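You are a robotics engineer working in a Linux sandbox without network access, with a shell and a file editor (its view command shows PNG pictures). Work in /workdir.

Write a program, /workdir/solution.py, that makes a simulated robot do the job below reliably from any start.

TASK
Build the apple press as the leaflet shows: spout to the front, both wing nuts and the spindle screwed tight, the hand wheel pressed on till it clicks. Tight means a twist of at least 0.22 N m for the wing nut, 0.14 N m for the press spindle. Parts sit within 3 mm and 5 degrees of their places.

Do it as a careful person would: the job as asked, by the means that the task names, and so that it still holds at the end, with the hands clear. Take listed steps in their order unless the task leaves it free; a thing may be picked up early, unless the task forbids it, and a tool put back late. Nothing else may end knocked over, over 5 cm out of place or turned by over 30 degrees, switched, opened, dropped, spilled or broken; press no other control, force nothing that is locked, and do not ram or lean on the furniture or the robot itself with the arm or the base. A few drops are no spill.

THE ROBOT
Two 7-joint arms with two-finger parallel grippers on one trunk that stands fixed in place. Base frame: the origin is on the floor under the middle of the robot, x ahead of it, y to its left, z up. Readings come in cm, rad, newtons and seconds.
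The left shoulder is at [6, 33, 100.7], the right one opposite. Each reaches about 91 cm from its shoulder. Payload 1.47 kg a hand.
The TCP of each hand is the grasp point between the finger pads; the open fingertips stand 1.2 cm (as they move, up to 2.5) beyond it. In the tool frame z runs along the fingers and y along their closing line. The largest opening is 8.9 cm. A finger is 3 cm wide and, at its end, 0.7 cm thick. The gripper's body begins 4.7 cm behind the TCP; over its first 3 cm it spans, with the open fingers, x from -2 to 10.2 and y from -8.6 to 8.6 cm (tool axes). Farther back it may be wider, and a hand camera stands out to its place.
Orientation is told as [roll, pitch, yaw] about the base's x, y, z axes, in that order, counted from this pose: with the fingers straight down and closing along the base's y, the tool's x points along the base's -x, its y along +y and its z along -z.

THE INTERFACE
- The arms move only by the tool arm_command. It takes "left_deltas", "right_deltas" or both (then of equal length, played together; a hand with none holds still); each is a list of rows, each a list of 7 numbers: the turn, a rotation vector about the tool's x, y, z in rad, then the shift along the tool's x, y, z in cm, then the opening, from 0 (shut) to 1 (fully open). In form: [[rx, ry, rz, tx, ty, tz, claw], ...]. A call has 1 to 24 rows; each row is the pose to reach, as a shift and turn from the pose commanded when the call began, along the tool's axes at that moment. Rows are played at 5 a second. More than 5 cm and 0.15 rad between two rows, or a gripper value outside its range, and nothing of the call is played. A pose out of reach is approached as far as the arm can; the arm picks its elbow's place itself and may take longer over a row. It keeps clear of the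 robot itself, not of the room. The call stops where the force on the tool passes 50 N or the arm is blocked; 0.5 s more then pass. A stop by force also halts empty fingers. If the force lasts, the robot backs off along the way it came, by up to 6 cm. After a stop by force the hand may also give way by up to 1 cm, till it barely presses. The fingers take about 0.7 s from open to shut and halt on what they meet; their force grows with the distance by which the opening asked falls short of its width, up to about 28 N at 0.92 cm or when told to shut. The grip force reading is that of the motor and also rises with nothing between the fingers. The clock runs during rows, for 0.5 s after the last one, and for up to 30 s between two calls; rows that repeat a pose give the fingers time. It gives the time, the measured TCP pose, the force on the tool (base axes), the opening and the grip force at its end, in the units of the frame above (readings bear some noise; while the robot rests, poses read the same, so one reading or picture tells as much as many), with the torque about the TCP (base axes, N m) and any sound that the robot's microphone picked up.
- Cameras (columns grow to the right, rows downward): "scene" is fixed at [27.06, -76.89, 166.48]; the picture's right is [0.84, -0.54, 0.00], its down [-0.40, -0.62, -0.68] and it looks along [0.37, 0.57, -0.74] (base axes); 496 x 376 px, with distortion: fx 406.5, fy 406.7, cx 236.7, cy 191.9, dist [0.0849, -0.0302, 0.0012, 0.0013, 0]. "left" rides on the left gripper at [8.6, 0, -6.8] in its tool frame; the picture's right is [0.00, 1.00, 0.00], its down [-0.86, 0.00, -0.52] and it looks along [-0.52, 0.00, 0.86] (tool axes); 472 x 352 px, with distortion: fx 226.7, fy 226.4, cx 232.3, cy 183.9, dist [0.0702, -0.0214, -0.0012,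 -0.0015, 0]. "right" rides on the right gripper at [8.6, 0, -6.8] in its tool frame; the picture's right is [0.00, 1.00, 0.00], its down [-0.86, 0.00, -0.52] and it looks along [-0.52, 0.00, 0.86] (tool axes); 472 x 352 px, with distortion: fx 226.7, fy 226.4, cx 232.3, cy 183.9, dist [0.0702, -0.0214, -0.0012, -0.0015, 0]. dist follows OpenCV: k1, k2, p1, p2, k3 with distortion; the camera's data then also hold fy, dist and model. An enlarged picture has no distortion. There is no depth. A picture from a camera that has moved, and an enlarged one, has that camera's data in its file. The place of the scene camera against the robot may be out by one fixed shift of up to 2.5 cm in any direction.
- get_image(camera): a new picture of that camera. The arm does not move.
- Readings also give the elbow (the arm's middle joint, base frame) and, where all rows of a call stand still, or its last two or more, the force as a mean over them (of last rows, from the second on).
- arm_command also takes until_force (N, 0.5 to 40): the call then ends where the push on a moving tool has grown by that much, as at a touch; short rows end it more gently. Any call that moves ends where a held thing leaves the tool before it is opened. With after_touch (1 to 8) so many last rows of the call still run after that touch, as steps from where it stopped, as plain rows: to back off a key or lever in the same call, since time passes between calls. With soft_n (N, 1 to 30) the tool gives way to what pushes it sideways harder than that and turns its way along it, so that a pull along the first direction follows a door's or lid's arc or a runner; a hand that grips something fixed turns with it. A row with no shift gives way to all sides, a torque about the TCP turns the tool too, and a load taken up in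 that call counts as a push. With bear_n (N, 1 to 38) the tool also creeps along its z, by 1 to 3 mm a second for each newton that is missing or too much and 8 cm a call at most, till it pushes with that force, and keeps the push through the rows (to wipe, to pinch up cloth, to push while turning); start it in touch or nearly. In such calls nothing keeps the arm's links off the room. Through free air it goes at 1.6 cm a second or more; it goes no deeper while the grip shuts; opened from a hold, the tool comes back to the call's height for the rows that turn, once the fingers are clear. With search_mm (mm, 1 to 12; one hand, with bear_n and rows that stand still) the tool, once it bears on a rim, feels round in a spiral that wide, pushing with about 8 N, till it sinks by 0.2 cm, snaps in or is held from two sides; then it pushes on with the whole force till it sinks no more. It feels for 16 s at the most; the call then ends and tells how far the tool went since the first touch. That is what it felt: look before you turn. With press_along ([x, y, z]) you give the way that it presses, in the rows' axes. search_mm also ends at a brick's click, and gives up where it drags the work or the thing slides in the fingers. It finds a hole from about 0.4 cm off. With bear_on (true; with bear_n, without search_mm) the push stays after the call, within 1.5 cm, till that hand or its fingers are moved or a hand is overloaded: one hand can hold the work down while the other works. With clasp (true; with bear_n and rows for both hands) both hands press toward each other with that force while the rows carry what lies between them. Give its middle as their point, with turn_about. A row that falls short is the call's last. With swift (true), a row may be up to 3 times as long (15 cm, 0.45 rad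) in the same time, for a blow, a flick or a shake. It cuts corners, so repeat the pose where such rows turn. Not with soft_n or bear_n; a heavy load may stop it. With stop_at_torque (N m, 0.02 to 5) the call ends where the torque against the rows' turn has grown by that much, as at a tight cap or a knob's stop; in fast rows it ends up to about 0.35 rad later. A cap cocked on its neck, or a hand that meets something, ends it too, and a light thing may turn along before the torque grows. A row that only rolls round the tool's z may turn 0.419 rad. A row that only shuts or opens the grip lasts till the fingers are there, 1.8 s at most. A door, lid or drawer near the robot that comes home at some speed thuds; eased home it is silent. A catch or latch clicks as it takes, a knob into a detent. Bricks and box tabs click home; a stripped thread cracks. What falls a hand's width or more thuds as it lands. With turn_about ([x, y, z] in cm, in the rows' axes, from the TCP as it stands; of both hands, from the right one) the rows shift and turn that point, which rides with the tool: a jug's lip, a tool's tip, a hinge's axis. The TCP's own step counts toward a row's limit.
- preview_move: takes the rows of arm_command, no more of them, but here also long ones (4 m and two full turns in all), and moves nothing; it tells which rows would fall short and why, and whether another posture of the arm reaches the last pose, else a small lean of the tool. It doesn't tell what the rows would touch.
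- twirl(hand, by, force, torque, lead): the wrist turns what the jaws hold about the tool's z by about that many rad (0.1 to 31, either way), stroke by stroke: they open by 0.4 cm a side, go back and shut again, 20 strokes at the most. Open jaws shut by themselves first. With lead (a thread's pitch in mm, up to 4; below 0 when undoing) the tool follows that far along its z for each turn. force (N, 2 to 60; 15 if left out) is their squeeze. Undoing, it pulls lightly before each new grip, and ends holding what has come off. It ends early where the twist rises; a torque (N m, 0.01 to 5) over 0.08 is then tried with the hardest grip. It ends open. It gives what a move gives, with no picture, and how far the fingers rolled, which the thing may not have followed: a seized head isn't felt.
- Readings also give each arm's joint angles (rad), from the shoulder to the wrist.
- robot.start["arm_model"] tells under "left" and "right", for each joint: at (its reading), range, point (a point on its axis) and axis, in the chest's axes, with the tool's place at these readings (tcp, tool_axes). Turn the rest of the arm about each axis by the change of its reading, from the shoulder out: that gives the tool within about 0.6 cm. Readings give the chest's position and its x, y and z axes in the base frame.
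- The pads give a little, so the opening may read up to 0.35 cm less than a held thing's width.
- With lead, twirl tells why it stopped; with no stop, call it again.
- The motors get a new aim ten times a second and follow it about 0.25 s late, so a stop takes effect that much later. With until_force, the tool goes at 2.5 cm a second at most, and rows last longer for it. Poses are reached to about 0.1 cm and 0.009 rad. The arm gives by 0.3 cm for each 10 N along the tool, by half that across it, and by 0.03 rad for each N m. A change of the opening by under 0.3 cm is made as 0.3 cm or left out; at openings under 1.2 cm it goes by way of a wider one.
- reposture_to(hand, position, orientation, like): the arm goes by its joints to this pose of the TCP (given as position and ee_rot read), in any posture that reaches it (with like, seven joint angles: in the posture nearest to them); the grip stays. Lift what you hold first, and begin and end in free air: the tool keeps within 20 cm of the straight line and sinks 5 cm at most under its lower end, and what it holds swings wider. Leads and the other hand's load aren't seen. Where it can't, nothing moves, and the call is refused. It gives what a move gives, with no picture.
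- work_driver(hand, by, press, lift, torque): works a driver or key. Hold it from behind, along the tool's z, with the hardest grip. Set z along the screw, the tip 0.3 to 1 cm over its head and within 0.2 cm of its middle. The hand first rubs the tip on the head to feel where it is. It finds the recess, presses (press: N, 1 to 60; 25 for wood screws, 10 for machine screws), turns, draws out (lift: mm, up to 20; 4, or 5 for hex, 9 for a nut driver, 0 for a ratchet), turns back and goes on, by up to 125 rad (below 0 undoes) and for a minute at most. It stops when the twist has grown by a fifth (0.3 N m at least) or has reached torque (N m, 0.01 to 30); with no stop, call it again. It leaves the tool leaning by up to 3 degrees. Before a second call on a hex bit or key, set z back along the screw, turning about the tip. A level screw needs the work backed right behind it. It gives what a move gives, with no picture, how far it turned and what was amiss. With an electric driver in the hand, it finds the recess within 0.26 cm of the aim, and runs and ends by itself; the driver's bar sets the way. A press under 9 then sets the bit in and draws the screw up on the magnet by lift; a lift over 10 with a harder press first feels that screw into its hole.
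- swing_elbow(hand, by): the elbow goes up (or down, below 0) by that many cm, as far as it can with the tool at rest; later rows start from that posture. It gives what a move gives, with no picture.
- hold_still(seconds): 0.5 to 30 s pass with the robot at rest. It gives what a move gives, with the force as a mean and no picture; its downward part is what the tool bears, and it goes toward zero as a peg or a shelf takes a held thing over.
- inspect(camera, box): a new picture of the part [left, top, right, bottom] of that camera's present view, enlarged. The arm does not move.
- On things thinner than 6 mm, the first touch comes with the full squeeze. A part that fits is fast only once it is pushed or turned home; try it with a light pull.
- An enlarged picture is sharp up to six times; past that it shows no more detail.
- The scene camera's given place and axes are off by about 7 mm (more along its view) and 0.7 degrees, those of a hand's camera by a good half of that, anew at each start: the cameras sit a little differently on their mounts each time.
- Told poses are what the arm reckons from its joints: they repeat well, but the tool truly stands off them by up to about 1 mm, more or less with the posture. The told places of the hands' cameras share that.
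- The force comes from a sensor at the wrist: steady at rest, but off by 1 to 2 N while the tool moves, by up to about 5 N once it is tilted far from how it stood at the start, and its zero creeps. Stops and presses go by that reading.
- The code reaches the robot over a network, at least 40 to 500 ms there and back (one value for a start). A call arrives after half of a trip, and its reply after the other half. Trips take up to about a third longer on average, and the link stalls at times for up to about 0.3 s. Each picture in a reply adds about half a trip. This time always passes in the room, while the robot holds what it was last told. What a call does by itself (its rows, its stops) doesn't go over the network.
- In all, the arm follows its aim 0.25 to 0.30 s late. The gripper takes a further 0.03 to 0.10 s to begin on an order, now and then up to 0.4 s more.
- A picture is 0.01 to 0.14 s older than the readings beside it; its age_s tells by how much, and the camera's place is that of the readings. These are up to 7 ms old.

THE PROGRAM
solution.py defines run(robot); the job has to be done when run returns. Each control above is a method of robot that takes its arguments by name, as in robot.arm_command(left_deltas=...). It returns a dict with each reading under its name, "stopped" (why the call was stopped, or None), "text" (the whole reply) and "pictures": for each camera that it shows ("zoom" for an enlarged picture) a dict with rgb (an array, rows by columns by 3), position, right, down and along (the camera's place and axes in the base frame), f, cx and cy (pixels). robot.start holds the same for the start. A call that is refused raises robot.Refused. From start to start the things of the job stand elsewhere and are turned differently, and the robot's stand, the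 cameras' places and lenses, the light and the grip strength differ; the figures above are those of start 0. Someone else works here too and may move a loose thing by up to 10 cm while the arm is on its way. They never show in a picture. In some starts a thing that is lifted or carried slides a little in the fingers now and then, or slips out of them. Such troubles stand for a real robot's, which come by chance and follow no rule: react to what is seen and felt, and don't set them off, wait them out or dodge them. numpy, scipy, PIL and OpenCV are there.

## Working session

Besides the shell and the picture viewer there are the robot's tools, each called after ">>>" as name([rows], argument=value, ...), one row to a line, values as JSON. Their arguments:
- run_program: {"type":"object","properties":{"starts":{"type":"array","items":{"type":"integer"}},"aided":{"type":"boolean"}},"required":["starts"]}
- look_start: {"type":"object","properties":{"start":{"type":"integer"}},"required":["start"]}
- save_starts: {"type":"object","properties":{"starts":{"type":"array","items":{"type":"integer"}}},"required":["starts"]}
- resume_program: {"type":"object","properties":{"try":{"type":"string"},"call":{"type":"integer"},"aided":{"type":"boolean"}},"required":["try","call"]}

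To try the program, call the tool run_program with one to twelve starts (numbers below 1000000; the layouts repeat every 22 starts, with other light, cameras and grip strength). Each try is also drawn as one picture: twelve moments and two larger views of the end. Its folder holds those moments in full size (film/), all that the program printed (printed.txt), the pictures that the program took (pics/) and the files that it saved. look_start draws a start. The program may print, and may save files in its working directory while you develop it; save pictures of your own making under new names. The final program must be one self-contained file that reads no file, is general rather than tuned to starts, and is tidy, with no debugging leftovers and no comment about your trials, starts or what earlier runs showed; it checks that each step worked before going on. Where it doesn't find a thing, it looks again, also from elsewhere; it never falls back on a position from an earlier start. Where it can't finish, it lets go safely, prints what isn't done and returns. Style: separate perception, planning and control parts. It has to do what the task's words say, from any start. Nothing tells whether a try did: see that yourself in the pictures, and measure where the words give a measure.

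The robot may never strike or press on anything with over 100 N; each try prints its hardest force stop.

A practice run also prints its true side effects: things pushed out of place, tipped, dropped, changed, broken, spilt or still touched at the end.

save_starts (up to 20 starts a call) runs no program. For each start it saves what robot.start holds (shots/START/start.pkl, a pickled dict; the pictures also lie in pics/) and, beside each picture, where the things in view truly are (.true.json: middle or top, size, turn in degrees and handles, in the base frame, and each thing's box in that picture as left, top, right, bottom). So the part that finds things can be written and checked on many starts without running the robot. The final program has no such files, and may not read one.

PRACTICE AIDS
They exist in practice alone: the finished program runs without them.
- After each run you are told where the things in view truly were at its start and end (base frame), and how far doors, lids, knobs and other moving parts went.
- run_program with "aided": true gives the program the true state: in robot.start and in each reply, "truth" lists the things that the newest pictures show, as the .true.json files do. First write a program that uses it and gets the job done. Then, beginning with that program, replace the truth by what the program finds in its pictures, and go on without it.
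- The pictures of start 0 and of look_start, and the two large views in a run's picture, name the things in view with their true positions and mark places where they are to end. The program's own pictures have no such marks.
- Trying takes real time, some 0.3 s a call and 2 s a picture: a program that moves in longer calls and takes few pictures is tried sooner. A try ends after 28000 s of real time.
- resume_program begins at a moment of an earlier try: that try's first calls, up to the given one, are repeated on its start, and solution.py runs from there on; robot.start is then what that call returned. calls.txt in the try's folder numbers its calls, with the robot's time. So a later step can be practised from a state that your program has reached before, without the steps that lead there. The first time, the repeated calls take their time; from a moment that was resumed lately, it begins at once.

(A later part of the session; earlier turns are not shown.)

```bash
cd /workdir && wc -l src/*.py && ls dev tools && ls | tail -30
```

```text
   256 src/a_geometry.py
   247 src/b_parts.py
   294 src/c_fitting.py
   316 src/d_finding.py
   107 src/e_kinematics.py
   595 src/f_planning.py
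   221 src/g_control.py
   239 src/h_lookout.py
   225 src/i_handling.py
   189 src/j_assembly.py
  2689 total
dev:
_m.py
_main.py
_state.py
e1.py
e2.py
hooks.py
t1.py
t10.py
t2.py
t3.py
t4.py
t9.py
verify.py

tools:
ba2.py
bad.py
det.py
dims.py
ends.py
env.py
f.sh
meas.py
mont.py
plan.py
refine.py
replan.py
sub.py
trace.py
vm.py
__pycache__
build.sh
dev
exp
fl
lg
pics
res.sh
res10.sh
runs
shots
sm
solution.py
solution_034.py
solution_042.py
src
src_bak025
start0
tb
tmp
tools
v
v_old
```

```bash
cd /workdir && cat src/d_finding.py
```

```text
# ======================================================================================
# Perception: finding the table and the things on it
# ======================================================================================

LEAST_MERIT, FAINT_MERIT = 0.48, 0.38


@dataclass(eq=False)
class Thing:
    """A part, a rack or a holder; it moves along with its `host`."""
    kind: Kind
    pose: np.ndarray
    placed: bool = False
    host: "Thing" = None

    @property
    def body(self):
        return self.kind.shape, self.pose

    @property
    def middle(self):
        return apply(self.pose, self.kind.shape.middle)


def bodies(things, but=()):
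    return [thing.body for thing in things if thing not in but]


def nearest_twin(kind, pose, other):
    """Of the poses that look the same as a pose, the one that is turned the least against another."""
    return min((pose @ twin for twin in kind.twins), key=lambda twin: gap(twin, other)[1])


def white_balance(pictures):
    """Gains that turn the commonest near-grey colour of the pictures, the table's, into TABLE_GREY."""
    pixels = np.vstack([cv2.blur(np.asarray(p["rgb"], np.float32), (4, 4))[::4, ::4].reshape(-1, 3) for p in pictures])
    logs = np.log(pixels[pixels.min(1) > 50])
    hue, centre = logs - logs.mean(1, keepdims=True), np.zeros(3)
    for window in (0.25, 0.15, 0.08, 0.05, 0.05):
        near = np.linalg.norm(hue - centre, axis=1) < window
        centre = np.median(hue[near], axis=0)
    return TABLE_GREY / np.exp(centre + np.median(logs[near].mean(1)))


def table_outline(views, level):
    """The convex outline of the grey table top, as far as the views show it."""
    step, corner = 0.5, np.array([25.0, -110.0])
    cells = corner + step * np.stack(np.mgrid[:170, :400], -1)
    points = np.dstack([cells, np.full(cells.shape[:2], level)])
    grey = np.max([sample(v.tint("table"), v.project(points)) * v.covers(points) for v in views], axis=0)
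    mask = cv2.morphologyEx((grey > 0.7).astype(np.uint8), cv2.MORPH_OPEN, np.ones((5, 5), np.uint8))
    _, labels, stats, _ = cv2.connectedComponentsWithStats(mask, connectivity=4)
    top = cells[labels == 1 + np.argmax(stats[1:, cv2.CC_STAT_AREA])].astype(np.float32)
    return cv2.approxPolyDP(cv2.convexHull(top), 0.5, True)[:, 0].astype(float)


class Evidence:
    """What one view says for or against a kind of part, leaving aside the things that are known."""

    def __init__(self, view, kind, others):
        self.view, self.kind, self.others = view, kind, others
        self.known = view.grown(view.silhouettes(list(others) + view.riders), 0.4)
        self.tint = view.tint(kind.colour)
        self.fresh, self._bounds = self.tint * (1 - self.known), {}

    def bounds(self, step):
        if step not in self._bounds:
            self._bounds[step] = self.view.grown(self.fresh, step / 2), self.view.grown(self.fresh, -step / 2)
        return self._bounds[step]

    def scores(self, pose, offsets, step):
        """For shifts of a pose that are `step` apart, how well the colour and the edges agree."""
        view, (most, least) = self.view, self.bounds(step)
        faces, around = view.faces(self.kind, pose, limit=48), view.surround(self.kind.shape, pose, 0.35)
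        if min(len(faces), len(around)) < 3:
            return np.zeros(len(offsets))
        colour = (sample(most, view.project(faces + offsets[:, None])).mean(1)
                  - sample(least, view.project(around + offsets[:, None])).mean(1))
        scores, near = 0.5 * colour, colour >= 0.6 * colour.max()
        if colour.max() > 0.15:
            scores[near] += sweep(view, self.kind.shape, pose, offsets[near], step).mean(1)
        return scores

    def guesses(self, stance, period, cells, step):
        """Likely poses of a part that rests in a stance at one of the cells, as (score, pose)."""
        view, shape, found = self.view, self.kind.shape, []
        middle = apply(stance, shape.middle)
        stance = shift(-middle[0], -middle[1]) @ stance
        footprint = apply(stance, shape.points)[:, :2]
        radius = np.linalg.norm(footprint, axis=1).max()
        coloured = np.unique(np.floor(footprint[shape.colours == self.kind.colour] / 0.8), axis=0)
        cells = cells[view.covers(cells + UP * middle[2], 10)]
        window = 1 + 2 * int(radius / view.scale)
        share = sample(cv2.blur(self.bounds(step)[0], (window, window)), view.project(cells + UP * middle[2]))
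        cells = cells[share > max(len(coloured) * 0.2 / (2 * radius) ** 2, 0.35 * share.max(initial=0))]
        tiles = np.floor(cells[:, :2] / max(12.0, 2 * radius)) @ (1, 1000)
        for tile in np.unique(tiles):
            spots = cells[tiles == tile]
            centre, best = spots.mean(0), []
            for yaw in np.linspace(0, period, 1 + int(period * radius / (1.5 * step)), endpoint=False):
                pose = shift(*centre) @ turn(z=yaw) @ stance
                scores = self.scores(pose, spots - centre, step)
                best += [(scores[k], shift(*spots[k] - centre) @ pose) for k in np.argsort(-scores)[:40:2]]
            found += distinct(best, shape, 0.4 * radius, 6)
        return found

    def sharpen(self, pose, period, step):
        """The best pose on a finer grid round a guess."""
        middle, offsets = apply(pose, self.kind.shape.middle), lattice(step / 3, step, step, 0)
        yaws = np.arange(-3, 4) * 0.4 * step / self.kind.shape.extent if period else [0]
        poses = [about(middle, turn(z=yaw)) @ pose for yaw in yaws]
        scores = np.array([self.scores(p, offsets, step / 3) for p in poses])
        k, j = np.unravel_index(np.argmax(scores), scores.shape)
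        return shift(*offsets[j]) @ poses[k]

    def colour(self, pose):
        """How much of the part's colour lies inside its outline, less how much lies just outside."""
        view = self.view
        faces, around = view.faces(self.kind, pose, self.others), view.surround(self.kind.shape, pose, 0.4)
        inside = sample(view.grown(self.tint, 0.1), view.project(faces)).sum() / max(len(faces), 5)
        return inside - sample(self.fresh, view.project(around)).sum() / max(len(around), 5)


def merit(views, kind, found, others=()):
    """From 0 to 1, how well a fitted part agrees with the pictures in outline and colour."""
    colour = max((Evidence(view, kind, others).colour(found.pose) for view in views), default=0.0)
    return np.sqrt(found.support * max(colour, 0.0))


def distinct(scored, shape, distance, most=12):
    """The best of (score, pose, ...) entries, without those that lie where a better one does."""
    kept = []
    for entry in sorted(scored, key=lambda e: -e[0]):
        middle = apply(entry[1], shape.middle)
        if all(np.linalg.norm(middle - apply(k[1], shape.middle)) > distance for k in kept):
            kept.append(entry)
        if len(kept) == most:
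            break
    return kept


def settle(views, kind, pose, reach, others):
    """Fits a part where it rests, trying all its turns about its own axis."""
    found = fit(views, kind.shape, pose, ON_LEVEL, reach, others)
    if kind.spins:
        scores = [sum((sweep(view, kind.shape, found.pose @ spin, np.zeros((1, 3)), 0.4, others, 2000) - 0.1).sum()
                      for view in views[:2]) for spin in kind.spins]
        found = fit(views, kind.shape, found.pose @ kind.spins[np.argmax(scores)], ON_LEVEL, min(reach, 0.25), others)
    return found


def showing(views, point):
    """The views that show a point, the sharpest first."""
    return sorted((v for v in views if v.covers(point, 12)), key=lambda v: v.pixel_size(point))


def overlaps(shape, pose, others, depth=0.45):
    """Whether a part would cut into one of the others, or lie just where one of its kind does."""
    points, middle = apply(pose, thinned(shape.points, 150)), apply(pose, shape.middle)
    for other, at in others:
        apart = np.linalg.norm(apply(at, other.middle) - middle)
        if apart < other.extent + shape.extent and (other is shape and apart < 1.0
                                                    or other.distance(apply(inv(at), points)).min() < -depth):
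            return True
    return False


def search(views, kind, area, level, others, count=1, least=LEAST_MERIT):
    """Up to `count` parts of a kind that rest on the table within an area, as (merit, pose), the best first."""
    shape, step = kind.shape, float(np.clip(kind.shape.extent / 15, 0.16, 0.9))
    (x0, y0), (x1, y1) = area.outline.min(0) - 2, area.outline.max(0) + 2
    cells = np.stack(np.meshgrid(np.arange(x0, x1, step), np.arange(y0, y1, step), level), -1).reshape(-1, 3)
    cells = cells[area.distance(cells) < 2]
    sources, found, kept = [Evidence(view, kind, others) for view in views], [], []
    for stance, period in kind.stances:
        scored = [(*guess, source) for source in sources for guess in source.guesses(stance, period, cells, step)]
        scored = [g for g in distinct(scored, shape, 0.3 * shape.extent) if not overlaps(shape, g[1], others, 1.0)]
        for score, pose, source in scored[:3 * count + 1]:
            if score > max(0.25, 0.6 * scored[0][0]):
                seen = showing(views, apply(pose, shape.middle))[:3]
                fitted = settle(seen, kind, source.sharpen(pose, period, step), step / 2.5, others)
                found.append((merit(seen, kind, fitted, others), fitted.pose))
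        kept = []
        for value, pose in distinct(found, shape, 0.5 * shape.extent):
            if value > least and not overlaps(shape, pose, others + [(shape, p) for _, p in kept]):
                kept.append((value, pose))
        if kind.colour != "steel" and sum(value > 0.7 for value, _ in kept) >= count:
            break
    return kept[:count]


def colour_votes(view, kind, ground, others):
    """Per pixel, from -1 to 1, how much its colour speaks for an unknown part of a kind that lies over the ground."""
    explained = view.grown(view.silhouettes(others, kind.colour) | view.silhouettes(view.riders), 0.25)
    inside = cv2.fillConvexPoly(np.zeros_like(explained), cv2.convexHull(view.project(ground).astype(np.int32)), 1)
    tint, doubt = view.tint(kind.colour), 1 - 0.5 * view.silhouettes(others)
    return np.float32(inside * (1 - explained) * (tint - (1 - tint) * doubt))


def evolve(views, votes, kind, middles, level, random):
    """The pose in which a part covers the most votes, bred from random poses about some of the given middles."""
    shape, count = kind.shape, 1500
    skin = random.permutation(shape.skin[shape.colours == kind.colour])[:90]
    attitudes, middles = Rotation.from_quat(random.normal(size=(count, 4))), random.choice(middles, count)
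    for spread_ in np.geomspace(0.4, 0.03, 10):
        matrices = attitudes.as_matrix().swapaxes(1, 2)
        points, normals = (skin[:, :3] - shape.middle) @ matrices + middles[:, None], skin[:, 3:] @ matrices
        scores = -np.maximum(level - points[..., 2].min(1), 0)
        for view, image in zip(views, votes):
            facing = np.maximum((unit(view.eye - points) * normals).sum(2), 0)
            scores += (facing * sample(view.blurred(image, 0.3 * spread_ * shape.extent), view.project(points))).mean(1)
        best = np.argsort(-scores)[:count // 15]
        pose = about(middles[best[0]], turn(*attitudes[best[0]].as_rotvec())) @ shift(*middles[best[0]] - shape.middle)
        parents = np.repeat(best, 15)
        attitudes = Rotation.from_rotvec(random.normal(0, spread_, (count, 3))) * attitudes[parents]
        middles = middles[parents] + random.normal(0, 0.5 * spread_ * shape.extent, (count, 3))
    return pose


def search_askew(views, kind, point, radius, table, level, others):
    """A part that has come to rest anyhow near a point, as (merit, pose), from views taken from several sides."""
    shape, random, foot = kind.shape, np.random.default_rng(0), np.array([*point[:2], level])
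    ground = lattice(1.0, radius + 12, radius + 12, 0) + foot
    votes = [colour_votes(view, kind, ground[table.distance(ground) < 0], others) for view in views]
    cells = lattice(0.5, radius, radius, 9) + foot + 9 * UP
    shares = sum(sample(view.blurred(np.maximum(image, 0), 0.3 * shape.extent), view.project(cells)) * view.covers(cells)
                 for view, image in zip(views, votes))
    found = [(0.0, EYE)]
    for count in (30, 30, 100, 100, 300, 300, 1000, 1000):
        pose = evolve(views, votes, kind, cells[np.argsort(-shares)[:count]], level, random)
        pose = settle(views, kind, fit(views, shape, pose, ANY_WAY, 0.4, others).pose, 0.15, others).pose
        fitted = fit(views, shape, pose, ANY_WAY, 0.12, others)
        points = apply(fitted.pose, shape.points)
        gaps = [points[:, 2].min() - level] + [other.distance(apply(inv(at), points)).min() for other, at in others]
        if abs(min(gaps)) < 0.45 and sum(view.covers(points).all() for view in views) > 1:
            found.append((merit(views, kind, fitted, others), fitted.pose))
    return max(found, key=lambda entry: entry[0])


def sockets(kind, things):
    """Where racks and holders keep parts of this kind, as (host, pose)."""
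    if kind.name == "stave":
        return [(thing, pose) for thing in things if thing.kind.name == "rack" for pose in rack_slots(thing.pose)]
    if kind.name == "spindle":
        return [(thing, thing.pose @ shift(z=HOLDER_FLOOR)) for thing in things if thing.kind.name == "holder"]
    return []


def search_sockets(views, kind, things):
    """The parts of a kind that stand in their rack or holder, the surest first."""
    others, fellows, found = bodies(things), bodies(t for t in things if t.kind is kind), []
    free = [(host, pose) for host, pose in sockets(kind, things) if not overlaps(kind.shape, pose, fellows, 0.2)]
    for host, pose in free:
        seen = showing(views, apply(pose, kind.shape.middle))[:3]
        around = others + [(kind.shape, p) for _, p in free if p is not pose]
        fitted = settle(seen, kind, pose, 0.3, around)
        if gap(fitted.pose, pose)[0] < 0.8:
            found.append((merit(seen, kind, fitted, around), Thing(kind, fitted.pose, host=host)))
    return [thing for value, thing in sorted(found, key=lambda entry: -entry[0]) if value > LEAST_MERIT]


def find_parts(views, kind, area, level, things, count, least=LEAST_MERIT):
    """Up to `count` parts of a kind that are not among the known things, in their sockets or on the table."""
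    found = search_sockets(views, kind, things)[:count]
    if len(found) < count:
        lying = search(views, kind, area, level, bodies(things + found), count - len(found), least)
        found += [Thing(kind, pose) for _, pose in lying]
    return found


def patch(point, radius):
    """The part of the table round a point."""
    return Solid("table", 0, 200, outline=polygon(radius, 8) + point[:2])


def track(views, shape, pose, spreads, reach, others):
    """Fits a part that may be off by `reach`: first by trying shifts and turns, then by its edges.

    A part that stands on a thread may have turned by any angle.
    """
    step, twists = max(0.08, reach / 8), lattice(0.25, float(spreads[5, 5] > 0.1))
    offsets, most = lattice(step, reach, reach, 0), reach / max(shape.extent, 4)
    if spreads is ON_AXIS:
        offsets, twists, most = lattice(step, step, step, reach / 2), lattice(0.05, 1), PI / 2
    poses = [about(apply(pose, shape.middle), turn(z=twist * most)) @ pose for twist in twists[:, 0]]
    scores = np.array([sum(sweep(view, shape, p, offsets, step, others).mean(1) for view in views) for p in poses])
    scores -= 0.05 * len(views) * np.hypot(twists, np.linalg.norm(offsets, axis=1) / reach)
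    k, j = np.unravel_index(np.argmax(scores), scores.shape)
    return max((fit(views, shape, start, spreads, 0.2, others) for start in (pose, shift(*offsets[j]) @ poses[k])),
               key=lambda found: found.support)


def fit_held(view, shape, pose, tool, others):
    """Fits a part that lies between the pads, where it can only slide along them and swing about their closing line.

    Of a part that is seen edge-on, so few edges tell of that, that only a slide straight down is reckoned with.
    """
    def telling(at):
        return support([view], shape, at, others, tool[:3, 1])

    centre = apply(inv(pose), tool[:3, 3] + tool[:3, 2])
    firm = fit([view], shape, pose, freedom((0.1, 0.03, 0.015), (0.006, 0.01, 0.03), tool), 0.2, others, centre)
    share, count = telling(firm.pose)
    if count < 35:
        sunk = max(shifted(firm.pose, -np.arange(0.15, 1.9, 0.05)[:, None] * UP), key=telling)
        return Fit(sunk, *support([view], shape, sunk, others)) if telling(sunk)[0] > max(0.5, share + 0.3) else firm
    offsets = lattice(0.12, 1.0, 0, 1.5) @ tool[:3, :3].T
    swung = [about(apply(pose, centre), turn(*angle * tool[:3, 1])) @ pose for angle in np.arange(-8, 9) * 2.5 * DEG]
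    scores = np.array([sweep(view, shape, p, offsets, 0.12, others, 100).mean(1) for p in swung])
    k, j = np.unravel_index(np.argmax(scores), scores.shape)
    free = freedom((0.5, 0.04, 0.5), (0.01, 0.1, 0.05), tool)
    slid = max((fit([view], shape, start, free, 0.2, others, centre) for start in (firm.pose, shift(*offsets[j]) @ swung[k])),
               key=lambda found: found.support)
    return slid if slid.support > firm.support + 0.08 else firm
```

```bash
cd /workdir && cat src/h_lookout.py
```

```text
# ======================================================================================
# Control: looking about
# ======================================================================================

FINGER_SHOTS = ((0.2, (130, 190, 340, 346)), (0.55, (100, 150, 370, 352)), (1.0, (45, 72, 425, 352)))
FINGER_STATIONS = {"right": -58, "left": 32}
STATIONS = (("left", 47), ("left", 21), ("right", -6), ("right", -33), ("right", -60))
OVERVIEW, TILES = (70, 0, 400, 246), ((138, 95, 326, 235), (138, 0, 326, 140))


def corners_of(thing):
    return apply(thing.pose, np.vstack([solid.corners for solid in thing.kind.shape.solids]))


def ball(point, radius):
    return point + radius * np.vstack([np.eye(3), -np.eye(3)])


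class Lookout:
    """Takes pictures with the hands' cameras and keeps the scene up to date."""

    def __init__(self, mover):
        self.mover, self.scene, self.planner, self.hands = mover, mover.scene, mover.planner, mover.hands

    def survey(self, shifted_by=(0, 0)):
        """Pictures of the whole table, as (hand, picture, tool pose, box)."""
        shots = []
        for name, y in STATIONS:
            hand = self.hands[name]
            self.mover.travel(hand, outward(53 + shifted_by[0], y + shifted_by[1], 112, 31 * DEG), opening=FULL_OPENING)
            shots += [(hand, hand.picture(box), hand.pose, box) for box in (OVERVIEW,) + TILES]
        return shots

    @staticmethod
    def views_for(kind, shots):
        """Large parts are looked for in the overviews, small ones in the enlarged tiles."""
        small = kind.shape.extent < 4.5 and kind.name != "stave"
        return [hand.view_of(picture, tool, FULL_OPENING) for hand, picture, tool, box in shots if (box in TILES) == small]

    def shoot_fingers(self, hand):
        self.mover.travel(hand, outward(70, FINGER_STATIONS[hand.name], 104, 50 * DEG))
        shots = []
        for claw, box in FINGER_SHOTS:
            hand.open_to(claw * FULL_OPENING)
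            hand.call("hold_still", seconds=0.6)
            shots.append((hand.picture(box), hand.width))
        return finger_views(shots)

    def sides_of(self, hand, thing, count):
        """Viewpoints on a thing that differ as much as possible."""
        options = [o for o in self.planner.viewpoints(hand.name, thing.middle, 36, hand.balls) if o[0] < 2.6]
        chosen = options[:1]
        while len(chosen) < min(count, len(options)):
            chosen.append(max(options, key=lambda o: min(gap(o[2], c[2])[1] + 0.02 * gap(o[2], c[2])[0] for c in chosen)))
        return sorted(chosen, key=lambda option: option[3][6]), len(options)

    def calibrate(self, hand, fingers, targets):
        """Finds how the camera sits on the hand, from its fingers and from a part seen from several sides."""
        (sides, _), thing = max(((self.sides_of(hand, thing, 5), thing) for thing in targets), key=lambda e: e[0][1])
        shape, sights = thing.kind.shape, []
        for _, _, pose, joints in sides:
            self.mover.travel(hand, pose, joints)
            view = hand.look(corners_of(thing), 3.0)
            found = track([view], shape, thing.pose, ON_LEVEL, 1.5, ())
            if found.support > 0.45:
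                sights.append((view, hand.pose, shape))
                thing.pose = found.pose
        for _ in range(2):
            hand.mount, thing.pose = adjust_mount(hand.mount, fingers, sights, thing.pose)
        return thing.pose[2, 3]

    def get_bearings(self):
        """Calibrates the cameras and finds the table and all that stands on it."""
        scene = self.scene
        fingers = {hand: self.shoot_fingers(hand) for hand in self.hands.values()}
        shots = self.survey()
        for hand, views in fingers.items():
            hand.mount = adjust_mount(rough_mount(views), views)[0]
            hand.balance = white_balance([picture for owner, picture, _, box in shots if owner is hand and box == OVERVIEW])
        scene.table = Solid("table", 0, 200, outline=table_outline(self.views_for(KINDS["base"], shots), scene.level))
        self.read_survey(shots, ("base", "pan", "disc"))
        targets = scene.of("pan") + scene.of("disc")
        if targets:
            scene.level = float(np.mean([self.calibrate(hand, views, targets) for hand, views in fingers.items()]))
        scene.things.clear()
        self.read_survey(shots, [name for name, kind in KINDS.items() if kind.colour != "steel"])
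        for kind in KINDS.values():
            self.comb(shots, kind)
        for kind in KINDS.values():
            holders = scene.of("holder") if kind.name == "spindle" else []
            with contextlib.suppress(Trouble):
                self.find(kind, holders[0].middle if holders else None)

    def read_survey(self, shots, names):
        """Adds the parts that a survey shows plainly."""
        scene = self.scene
        for kind in (KINDS[name] for name in names):
            scene.things += find_parts(self.views_for(kind, shots), kind, scene.table, scene.level, scene.things, kind.count)

    def comb(self, shots, kind):
        """Looks closely at the likeliest places that a survey shows for the missing parts of a kind."""
        scene, decoys = self.scene, []
        while (missing := scene.lacks(kind)) and len(decoys) < 3:
            suspects = find_parts(self.views_for(kind, shots), kind, scene.table, scene.level, scene.things + decoys,
                                  missing, FAINT_MERIT)
            decoys += [suspect for suspect in suspects if not self.study(suspect)]
            if not suspects:
                return

    def visit(self, point, distance, avoid=()):
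        """Brings a camera over a point, and gives its hand; `avoid` lists tool poses that were tried before."""
        options = [(cost + 0.01 * gap(h.pose, pose)[0] + 0.3 * gap(h.pose, pose)[1]
                    + sum(2 * ramp(gap(tried, pose)[1], 1.5, 0) for tried in avoid), h, pose, joints)
                   for h in self.hands.values() for reach in (distance, distance + 8)
                   for cost, _, pose, joints in self.planner.viewpoints(h.name, point, reach, hand_with(FULL_OPENING))]
        if not options:
            raise Trouble("no viewpoint")
        _, hand, pose, joints = min(options, key=lambda option: option[0])
        self.mover.travel(hand, pose, joints, FULL_OPENING)
        return hand

    def study(self, suspect):
        """Adds to the scene the part that a close look, from one side or two, shows where one is suspected."""
        scene, kind, point, tried = self.scene, suspect.kind, suspect.middle, []
        with contextlib.suppress(Trouble):
            for _ in range(2):
                hand = self.visit(point, 28, avoid=tried)
                tried.append(hand.pose)
                view = hand.look(ball(point, kind.shape.extent + 2))
                if found := find_parts([view], kind, patch(point, 1.5), scene.level, scene.things, 1):
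                    scene.things += found
                    return True
        return False

    def look_near(self, kind, point, radius, tried):
        """Looks for one part of a kind round a point, from a side that was not yet tried."""
        scene = self.scene
        hand = self.visit(point, 38, avoid=tried)
        tried.append(hand.pose)
        view = hand.look(ball(point, radius + kind.shape.extent))
        for suspect in find_parts([view], kind, patch(point, radius), scene.level, scene.things, 1, FAINT_MERIT):
            self.study(suspect)

    def find(self, kind, near=None):
        """Finds the missing parts of a kind: first near a point, then all over the table."""
        scene, tried = self.scene, []
        for shifted_by in ((4, 8), (-3, -8), (0, 0)):
            for _ in range(2):
                if near is not None and scene.lacks(kind):
                    self.look_near(kind, near * (1, 1, 0) + scene.level * UP, 12, tried)
            if scene.lacks(kind):
                self.comb(self.survey(shifted_by), kind)
        if scene.lacks(kind):
            raise Trouble("a %s is missing" % kind.name)

    def refit(self, hand, thing, spreads, reach):
        """Fits a thing anew in a fresh picture from where the hand is."""
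        view = hand.look(corners_of(thing))
        return view, track([view], thing.kind.shape, thing.pose, spreads, reach, bodies(self.scene.things, [thing]))

    def sight(self, hand, thing, spreads=ON_LEVEL, reach=0.6):
        """Brings a thing's pose up to date, and tells whether it is still there."""
        scene, others = self.scene, bodies(self.scene.things, [thing])
        view, found = self.refit(hand, thing, spreads, reach)
        by_outline = 1.2 * found.support if scene.guests(thing) else found.support - 0.22
        value, pose = max(merit([view], thing.kind, found, others), by_outline), found.pose
        if value < 0.68 and thing.host is None and len(thing.kind.stances) > 1:
            for rival, other_pose in search([view], thing.kind, patch(thing.middle, 1.0), scene.level, others):
                if rival > value + 0.06:
                    value, pose = rival, other_pose
        if value >= LEAST_MERIT:
            scene.move(thing, pose)
        return value >= LEAST_MERIT

    def confirm(self, thing, spreads=ON_LEVEL):
        """Tells whether a thing is where it is thought to be, by a look from one good viewpoint or two."""
        tried = []
        for _ in range(2):
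            hand = self.visit(thing.middle, 24 + thing.kind.shape.extent, avoid=tried)
            tried.append(hand.pose)
            if self.sight(hand, thing, spreads, 1.0):
                return True
        return False

    def compare(self, base, things):
        """Measures where parts stand on the base, in a picture whose camera is placed by the base itself."""
        scene, shape = self.scene, base.kind.shape
        view, found = self.refit(self.visit(base.pose[:3, 3] + 4 * UP, 36), base, ON_LEVEL, 0.8)
        found = fit([view], shape, found.pose, NEAR_UPRIGHT, 0.2, bodies(scene.things, [base]))
        if found.support < 0.4:
            raise Lost(base)
        view.place(base.pose @ inv(found.pose) @ view.pose)
        for thing in things:
            found = track([view], thing.kind.shape, thing.pose, ON_LEVEL, 0.5, bodies(scene.things, [thing]))
            if found.support > 0.45 and found.count > 60:
                scene.move(thing, found.pose)

    def relocate(self, thing):
        """Looks for a thing that has gone, and takes what stood in it along to where it is now."""
        scene, company = self.scene, [thing] + self.scene.guests(thing)
        known = scene.things[:] = [other for other in scene.things if other not in company]
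        try:
            self.find(thing.kind, thing.middle)
        except Trouble:
            scene.things += company if thing.placed or not thing.kind.sites else []
            raise
        if len(company) > 1 or thing.kind.name == "base":
            found = next(other for other in scene.of(thing.kind.name) if other not in known)
            scene.things[:] = known + company
            scene.move(thing, nearest_twin(thing.kind, found.pose, thing.pose))

    def recover(self, thing):
        """Finds out what has become of a thing that was not where it was expected."""
        root = thing
        while root.host:
            root = root.host
        for suspect in dict.fromkeys([root, thing]):
            loose = suspect.kind.sites and not (suspect.host or suspect.placed)
            if loose or not self.confirm(suspect):
                self.relocate(suspect)

    def check_host(self, hand, host, spreads):
        """Measures, past the load, where the thing stands that is to receive it."""
        _, found = self.refit(hand, host, spreads, 0.6)
        if found.support < 0.35:
            raise Lost(host)
        self.scene.move(host, found.pose)

    def check_grasp(self, hand):
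        """Measures how the load lies in the hand."""
        load = hand.load
        view = hand.look(corners_of(load))
        found = fit_held(view, load.kind.shape, load.pose, hand.pose, bodies(self.scene.things, [load]))
        if found.support < 0.3:
            raise Lost(load, "has shifted in the hand")
        hand.grasp, load.pose = inv(hand.pose) @ found.pose, found.pose
        return found
```

```bash
cd /workdir && cat src/i_handling.py src/j_assembly.py
```

```text
# ======================================================================================
# Control: taking parts up, putting them down, screwing and pressing
# ======================================================================================

TOUCH, BUMP, DRAG = 5.0, 8.0, 38.0
SEATED, MOST_GIVE = 0.4, 4.4


@dataclass(frozen=True)
class Thread:
    """The pitch (mm) of a screw, the torque (N m) with which it is tightened, and the number of the site for that."""
    pitch: float
    torque: float
    site: int


def between_pads(hand, thing, hold):
    """A thing's pose in the hand, once the jaws have pushed it to their middle."""
    grasp = inv(hand.pose) @ thing.pose
    return shift(y=-apply(grasp, hold.grip.site.at[:3, 3])[1]) @ grasp


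class Handler:
    """Takes parts from berth to berth and fastens them, checking each stage by sight and touch."""

    def __init__(self, mover, lookout):
        self.mover, self.lookout = mover, lookout
        self.scene, self.planner, self.hands = mover.scene, mover.planner, mover.hands

    def reach_for(self, thing, hold, spreads):
        """Brings an open hand round a thing, by a fresh look at it, and gives that hand."""
        hand, thing.pose = self.hands[hold.hand], hold.part
        with self.planner.on_trial(hold):
            self.mover.travel(hand, hold.standoff, hold.joints, hold.opening)
            if not self.lookout.sight(hand, thing, spreads):
                raise Lost(thing)
        thing.pose = nearest_twin(thing.kind, thing.pose, hold.part)
        tool = thing.pose @ hold.grip.tool
        if gap(tool, hold.tool)[0] > 0.8 or gap(tool, hold.tool)[1] > 6 * DEG:
            raise Trouble("the %s stands otherwise than was planned for" % thing.kind.name)
        tool = shift(z=-hold.grip.site.sink) @ tool
        hand.go(shift(*hold.away) @ tool)
        if hand.feel(tool, SLOW, BUMP) and hand.feel(tool, SLOW, BUMP):
            self.back_off(hand, thing, hold)
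        return hand

    def back_off(self, hand, thing, hold):
        hand.open_to(hold.opening)
        hand.go(shift(*hold.away) @ thing.pose @ hold.grip.tool)
        self.planner.ban(hold)
        raise Lost(thing, "could not be gripped")

    def grip(self, thing, hold, spreads=ON_LEVEL):
        hand = self.reach_for(thing, hold, spreads)
        hand.shut()
        width = hold.grip.site.width
        if abs(hand.width - width + 0.1) > min(0.4, 0.6 * width):
            self.back_off(hand, thing, hold)
        return hand

    def take(self, thing, move):
        hand = self.grip(thing, move.take)
        self.mover.sounds.clear()
        hand.load, hand.grasp, hand.span, thing.host = thing, between_pads(hand, thing, move.take), hand.width, None
        hand.go(shift(z=move.source.entry + HOVER) @ hand.aim, 2 * SLOW)
        self.lookout.check_grasp(hand)
        return hand

    def aim(self, hand, berth, pose, spreads):
        """Where the load has to go, by a fresh look at it and at what is to receive it."""
        self.lookout.check_grasp(hand)
        if berth.host is None:
            return pose
        before = berth.host.pose
        self.lookout.check_host(hand, berth.host, spreads)
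        return berth.host.pose @ inv(before) @ pose

    def lower(self, hand, pose, entry):
        """Lowers the load to a pose till it bears, and gives by how much it stands proud."""
        tool = pose @ inv(hand.grasp)
        hand.go(shift(z=entry + 0.4) @ tool, SLOW)
        heights = np.arange(entry + 0.4, -1.2, -CREEP)
        heights = heights[(heights > entry - 0.6) | (heights < 0.6) | (np.arange(len(heights)) % 3 == 0)]
        proud = np.inf
        for _ in range(4):
            hand.follow(shifted(tool, heights[heights < hand.aim[2, 3] - tool[2, 3], None] * UP), until_force=TOUCH)
            before, proud = proud, hand.load.pose[2, 3] - pose[2, 3]
            if proud < 0.12 or before - proud < 0.08:
                break
        return proud

    def insert(self, hand, berth, pose):
        """Lowers the load into a berth, feeling for the way in if need be. Gives the pose reached, or None."""
        for spreads in (NEAR_LEVEL, ON_LEVEL):
            pose = self.aim(hand, berth, pose, spreads)
            touch = self.lower(hand, pose, berth.entry)
            if touch < (SEATED if berth.host else HOVER):
                return pose
            if berth.host:
                hand.seek(BUMP, 3)
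                proud = hand.load.pose[2, 3] - pose[2, 3]
                if proud < SEATED + np.clip(touch - berth.entry, 0, SEATED):
                    hand.feel(shift(z=proud) @ pose @ inv(hand.grasp), CREEP, 3.0)
                    return pose
            hand.go(shift(z=pose[2, 3] + berth.entry + HOVER - hand.load.pose[2, 3]) @ hand.aim, SLOW)
        return None

    def let_go(self, hand, hold):
        hand.relax()
        hand.load = None
        hand.open_to(hold.opening)
        hand.go(shift(*hold.away) @ hand.aim, 2 * SLOW)

    def put(self, hand, hold, berth):
        """Leaves the load in a berth."""
        thing = hand.load
        self.mover.travel(hand, shift(z=berth.entry + HOVER) @ hold.part @ inv(hand.grasp), hold.joints)
        pose = self.insert(hand, berth, hold.part)
        if pose is None:
            self.planner.ban(hold)
            raise Lost(berth.host or thing, "did not take the " + thing.kind.name if berth.host else "found no footing")
        self.let_go(hand, hold)
        thing.pose, thing.host = pose @ inv(hold.part) @ berth.rest, berth.host
        if not (self.lookout.sight(hand, thing, AS_LEFT) or self.lookout.confirm(thing, AS_LEFT)):
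            raise Lost(thing)

    def carry(self, thing, plan):
        """Makes the move that `plan` gives."""
        move = self.planner.routable(thing, plan)
        self.put(self.take(thing, move), move.leave, move.target)
        return move

    def bring(self, thing, goal):
        """Brings a part to its goal, changing the grip on the way where that is needed."""
        for _ in range(4):
            if self.carry(thing, lambda: self.planner.next_move(thing, goal)).target is goal:
                return
        raise Trouble("the %s did not get to its place" % thing.kind.name)

    def nudge(self, thing, hold, change):
        """Slides a part a little on its seat, if it can be gripped."""
        pose = thing.pose
        with contextlib.suppress(Trouble):
            hand = self.grip(thing, hold)
            try:
                hand.go(change @ thing.pose @ inv(between_pads(hand, thing, hold)), CREEP)
                pose = change @ pose
            finally:
                self.let_go(hand, hold)
        thing.pose = nearest_twin(thing.kind, thing.pose, pose)
        self.scene.move(thing, pose)

    def set_down(self, hand):
        """Lays whatever the jaws still hold on a free part of the table, and opens them."""
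        thing = hand.load
        hand.span = 0.0
        hand.call("hold_still", seconds=1.0)
        if hand.width > 0.15:
            self.mover.travel(hand, *self.planner.free_ground(hand.name, hand.pose, hand.balls, [thing]))
            hand.feel(shift(z=-4 * HOVER) @ hand.aim, SLOW / 2, TOUCH)
            hand.relax()
        hand.load = None
        hand.open_to(hand.width + 2.4)

    def pull(self, base, hold, offset):
        """Drags the base by one of its posts; the aim runs ahead, as the arm gives under the load."""
        hand = self.grip(base, hold)
        start, way = hand.aim, unit(offset)
        for _ in range(4):
            missing = min(way @ (offset - (hand.pose - start)[:3, 3]), MOST_GIVE - gap(hand.aim, hand.pose)[0])
            if missing < 0.3 or hand.feel(shift(*missing * way) @ hand.aim, SLOW, DRAG):
                break
        moved = (hand.pose - start)[:3, 3] * (1, 1, 0)
        post = np.argmin(np.linalg.norm(posts_of(base.pose) - start[:3, 3], axis=1))
        base.pose = dragged(base.pose, post, moved)[-1]
        self.let_go(hand, hold)
        if not self.lookout.sight(hand, base, reach=1.5):
            raise Lost(base)

    def run_down(self, thing, seat, thread):
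        """Turns a part that stands on its thread till it meets its seat."""
        hold = self.planner.turning_hold(thing, seat)
        hand = self.reach_for(thing, hold, ON_AXIS)
        for _ in range(8):
            stopped = hand.twirl(4 * PI, thread.pitch)
            hand.open_to(hold.opening)
            gripped = hand.pose @ inv(hold.grip.tool)
            thing.pose = shift(*thing.pose[:2, 3], gripped[2, 3]) @ turn(z=yaw_of(gripped))
            if not self.lookout.sight(hand, thing, ON_AXIS) or stopped:
                break
            hand.go(nearest_twin(thing.kind, thing.pose, gripped) @ hold.grip.tool, SLOW)
        hand.go(shift(*hold.away) @ hand.aim, 2 * SLOW)
        if abs(thing.pose[2, 3] - seat[2, 3]) > SEATED:
            raise Trouble("the %s has not gone down to its seat" % thing.kind.name)
        thing.pose = shift(z=seat[2, 3] - thing.pose[2, 3]) @ thing.pose

    def tighten(self, thing, seat, thread):
        """Tightens a seated screw in a grip that can't slide round it."""
        hold = self.planner.turning_hold(thing, seat, thread.site)
        hand = self.grip(thing, hold, ON_AXIS)
        tight = hand.twist(thread.torque)
        self.let_go(hand, hold)
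        if not (self.lookout.sight(hand, thing, ON_AXIS) and tight):
            raise Trouble("the %s is not tight" % thing.kind.name)
        thing.pose = shift(z=seat[2, 3] - thing.pose[2, 3]) @ thing.pose

    def press(self, thing, seat):
        """Pushes a part home with the shut fingers, harder and harder till it is heard to snap on."""
        hold = self.planner.turning_hold(thing, seat)
        hand, top = self.hands[hold.hand], corners_of(thing)[:, 2].max()
        tool = shift(z=top + fingertip(0) - hold.tool[2, 3]) @ hold.tool
        self.mover.travel(hand, shift(z=HOVER) @ tool, hold.joints, 0)
        hand.open_to(0)
        hand.feel(shift(z=-HOVER) @ tool, SLOW / 2, TOUCH)
        for force in (20.0, 30.0, 40.0, None):
            if not self.mover.heard_snap():
                hand.relax()
                hand.follow(line(hand.aim, shift(z=-MOST_GIVE) @ hand.aim, 0.21), **({"until_force": force} if force else {}))
        hand.relax()
        hand.go(shift(z=3.0) @ tool, 2 * SLOW)
        if not self.mover.heard_snap():
            raise Trouble("the %s did not snap on" % thing.kind.name)
        thing.pose = shift(z=seat[2, 3] - thing.pose[2, 3]) @ thing.pose


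# ======================================================================================
# Control: the steps of the leaflet
# ======================================================================================

ATTEMPTS = 10
NUT_THREAD, SPINDLE_THREAD = Thread(1.25, 0.33, -1), Thread(1.75, 0.21, 0)
CONCENTRIC = ("pan", "disc", "hoop", "plate")


@dataclass(eq=False)
class Step:
    """A part goes to `place` in the frame of its host, over the length `entry`.

    A part that is fastened first rests higher by `travel`; it is then screwed down or, with no thread, pressed down.
    With `centring`, the step ends with a check that the round parts stand in the middle of the base.
    """
    title: str
    part: str
    host: str = None
    place: np.ndarray = None
    entry: float = 0.0
    travel: float = 0.0
    thread: Thread = None
    centring: bool = False


def leaflet():
    sides = {"first": -POST_X, "second": POST_X}
    yield Step("base within reach", "base")
    yield Step("juice pan", "pan", "base", shift(z=BASE_TOP), 1.3, centring=True)
    yield Step("basket disc", "disc", "pan", shift(z=PAN_FLOOR), 1.2, centring=True)
    for number, k in enumerate((2, 6, 1, 3, 5, 7, 0, 4), 1):
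        yield Step("stave %d" % number, "stave", "disc", slot(k), DISC_FACE - SLOT_FLOOR, centring=number == 8)
    yield Step("basket hoop", "hoop", "disc", shift(z=SLOT_FLOOR + STAVE_LENGTH - HOOP_RECESS), HOOP_RECESS, centring=True)
    yield Step("pressing plate", "plate", "base", shift(z=BASE_TOP + PAN_FLOOR + DISC_TOP), 5.2, centring=True)
    for side, x in sides.items():
        yield Step(side + " spacer", "spacer", "base", shift(x, 0, POST_TOP), ROD_TOP - POST_TOP)
    yield Step("cross beam", "beam", "base", shift(z=BEAM_LEVEL), ROD_TOP - BEAM_LEVEL)
    for side, x in sides.items():
        seat = BEAM_LEVEL + BEAM_TOP
        yield Step(side + " wing nut", "nut", "base", shift(x, 0, seat), NUT_SLIDE, ROD_TOP - NUT_SLIDE - seat, NUT_THREAD)
    yield Step("spindle", "spindle", "beam", shift(z=BUSH_TOP - THREAD_LENGTH), SPINDLE_SLIDE,
               THREAD_LENGTH - SPINDLE_SLIDE, SPINDLE_THREAD)
    yield Step("hand wheel", "wheel", "spindle", shift(z=COLLAR_TOP), PIN_TOP - COLLAR_TOP - SNAP_DEPTH, SNAP_DEPTH,
               centring=True)


def true_place(thing, scene):
    """The pose in which a round part stands in the middle of the base, and square to it if that shows.

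    Once the staves are in, the disc can only be moved with the pan, so the two share what they are apart.
    """
    base = scene.one("base")
    place = shift(*base.pose[:2, 3], thing.pose[2, 3]) @ turn(z=yaw_of(base.pose if thing.kind.spins else thing.pose))
    if thing.kind.name == "pan" and scene.of("stave", True):
        disc = scene.one("disc")
        return blend(place, true_place(disc, scene) @ inv(disc.pose) @ thing.pose, 0.6)
    return place


def is_true(pose, place):
    """Whether a round part's middle, and a point as far out as the staves, are near enough to their places."""
    distance, angle = gap(pose, place)
    return distance < 0.14 and distance + SLOT_RADIUS * angle < 0.2


class Assembly:
    """Works through the leaflet, and tries a step again when something has gone wrong."""

    def __init__(self, robot):
        self.mover = Mover(robot)
        self.lookout = Lookout(self.mover)
        self.handler = Handler(self.mover, self.lookout)
        self.scene, self.planner = self.mover.scene, self.mover.planner
        self.steps, self.fitted, self.finished = list(leaflet()), {}, {}

    def undone(self):
        return [step for step in self.steps if self.finished.get(step) not in self.scene.things]

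    def place_base(self):
        scene, planner, base = self.scene, self.planner, self.scene.one("base")
        walk = Walk(planner)
        way = walk.plan()
        keep_out = [(base.kind.shape, pose) for pose in way[::3] + way[-1:]]
        for thing in [t for t in scene.things if t is not base and t.kind.sites and walk.room(way, [t]).min() < 1.0]:
            self.handler.carry(thing, lambda: planner.move_aside(thing, keep_out))
        for _ in range(20):
            pull = walk.shortfall(base.pose) > 0 and walk.next_pull(base.pose, scene.things, (7, 5, 3, 1.5))
            if not pull:
                break
            self.handler.pull(base, walk.hold(*pull), pull[1])
        return base

    def fit_part(self, step):
        """Brings a part to where it rests before it is fastened, and checks that it sits there."""
        scene, host, place = self.scene, self.scene.one(step.host), shift(z=step.travel) @ step.place
        goal = Berth(host.pose @ place, step.entry, host)
        loose = scene.of(step.part, False)
        thing = self.planner.easiest([t for t in loose if t.host is host] or loose, goal)
        self.handler.bring(thing, goal)
        distance, angle = gap(thing.pose, host.pose @ place)
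        if step.part not in CONCENTRIC and (distance > 0.25 or angle > 3.5 * DEG):
            raise Trouble("the %s sits askew" % step.part)
        return thing

    def true_up(self):
        """Centres on the base the round parts, which have some play in their seats; the lowest comes first."""
        base = self.scene.one("base")
        things = [thing for name in CONCENTRIC for thing in self.scene.of(name, True)]
        for _ in range(6):
            self.lookout.compare(base, things)
            for thing in things:
                place = true_place(thing, self.scene)
                hold = not is_true(thing.pose, place) and self.planner.holds(thing, Berth(thing.pose)).best()
                if hold:
                    self.handler.nudge(thing, hold, place @ inv(thing.pose))
                    break
            else:
                return

    def work_on(self, step):
        scene = self.scene
        if self.fitted.get(step) not in scene.things:
            if not scene.of(step.part, False):
                self.lookout.find(KINDS[step.part])
            self.fitted[step] = self.fit_part(step) if step.host else self.place_base()
            self.fitted[step].placed = True
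        thing = self.fitted[step]
        if step.thread:
            self.handler.run_down(thing, thing.host.pose @ step.place, step.thread)
            self.handler.tighten(thing, thing.host.pose @ step.place, step.thread)
        elif step.travel:
            self.handler.press(thing, thing.host.pose @ step.place)
        if step.centring:
            self.true_up()
        self.finished[step] = thing

    def free_hands(self):
        """Sets down what is still held, and gives those things."""
        loads = [(hand, hand.load) for hand in self.mover.hands.values() if hand.load]
        for hand, _ in loads:
            self.handler.set_down(hand)
        return [load for _, load in loads]

    def attempt(self, step, lost):
        """One attempt at a step; `lost` lists the things that have to be looked for first."""
        try:
            for thing in self.free_hands():
                lost[:] = [other for other in lost if other is not thing] + [thing]
            while lost:
                self.lookout.recover(lost.pop())
            self.work_on(step)
            self.planner.banned.clear()
        except Trouble as trouble:
            print("%s: %s" % (step.title, trouble))
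            lost += [trouble.thing] if isinstance(trouble, Lost) else []

    def build(self):
        self.mover.unfold()
        self.lookout.get_bearings()
        self.go_on()

    def go_on(self):
        attempts, lost = collections.Counter(), []
        while (steps := self.undone()) and attempts[steps[0]] < ATTEMPTS:
            attempts[steps[0]] += 1
            self.attempt(steps[0], lost)

    def withdraw(self):
        """Lets go of everything and takes the hands out of the way."""
        with contextlib.suppress(Trouble):
            self.free_hands()
        for hand in self.mover.hands.values():
            with contextlib.suppress(Trouble):
                self.mover.rest(hand)


def run(robot):
    assembly = Assembly(robot)
    try:
        assembly.build()
    except Trouble as trouble:
        print(trouble)
    finally:
        assembly.withdraw()
    undone = assembly.undone()
    print("Not done: " + ", ".join(step.title for step in undone) if undone else "The press is built.")
```

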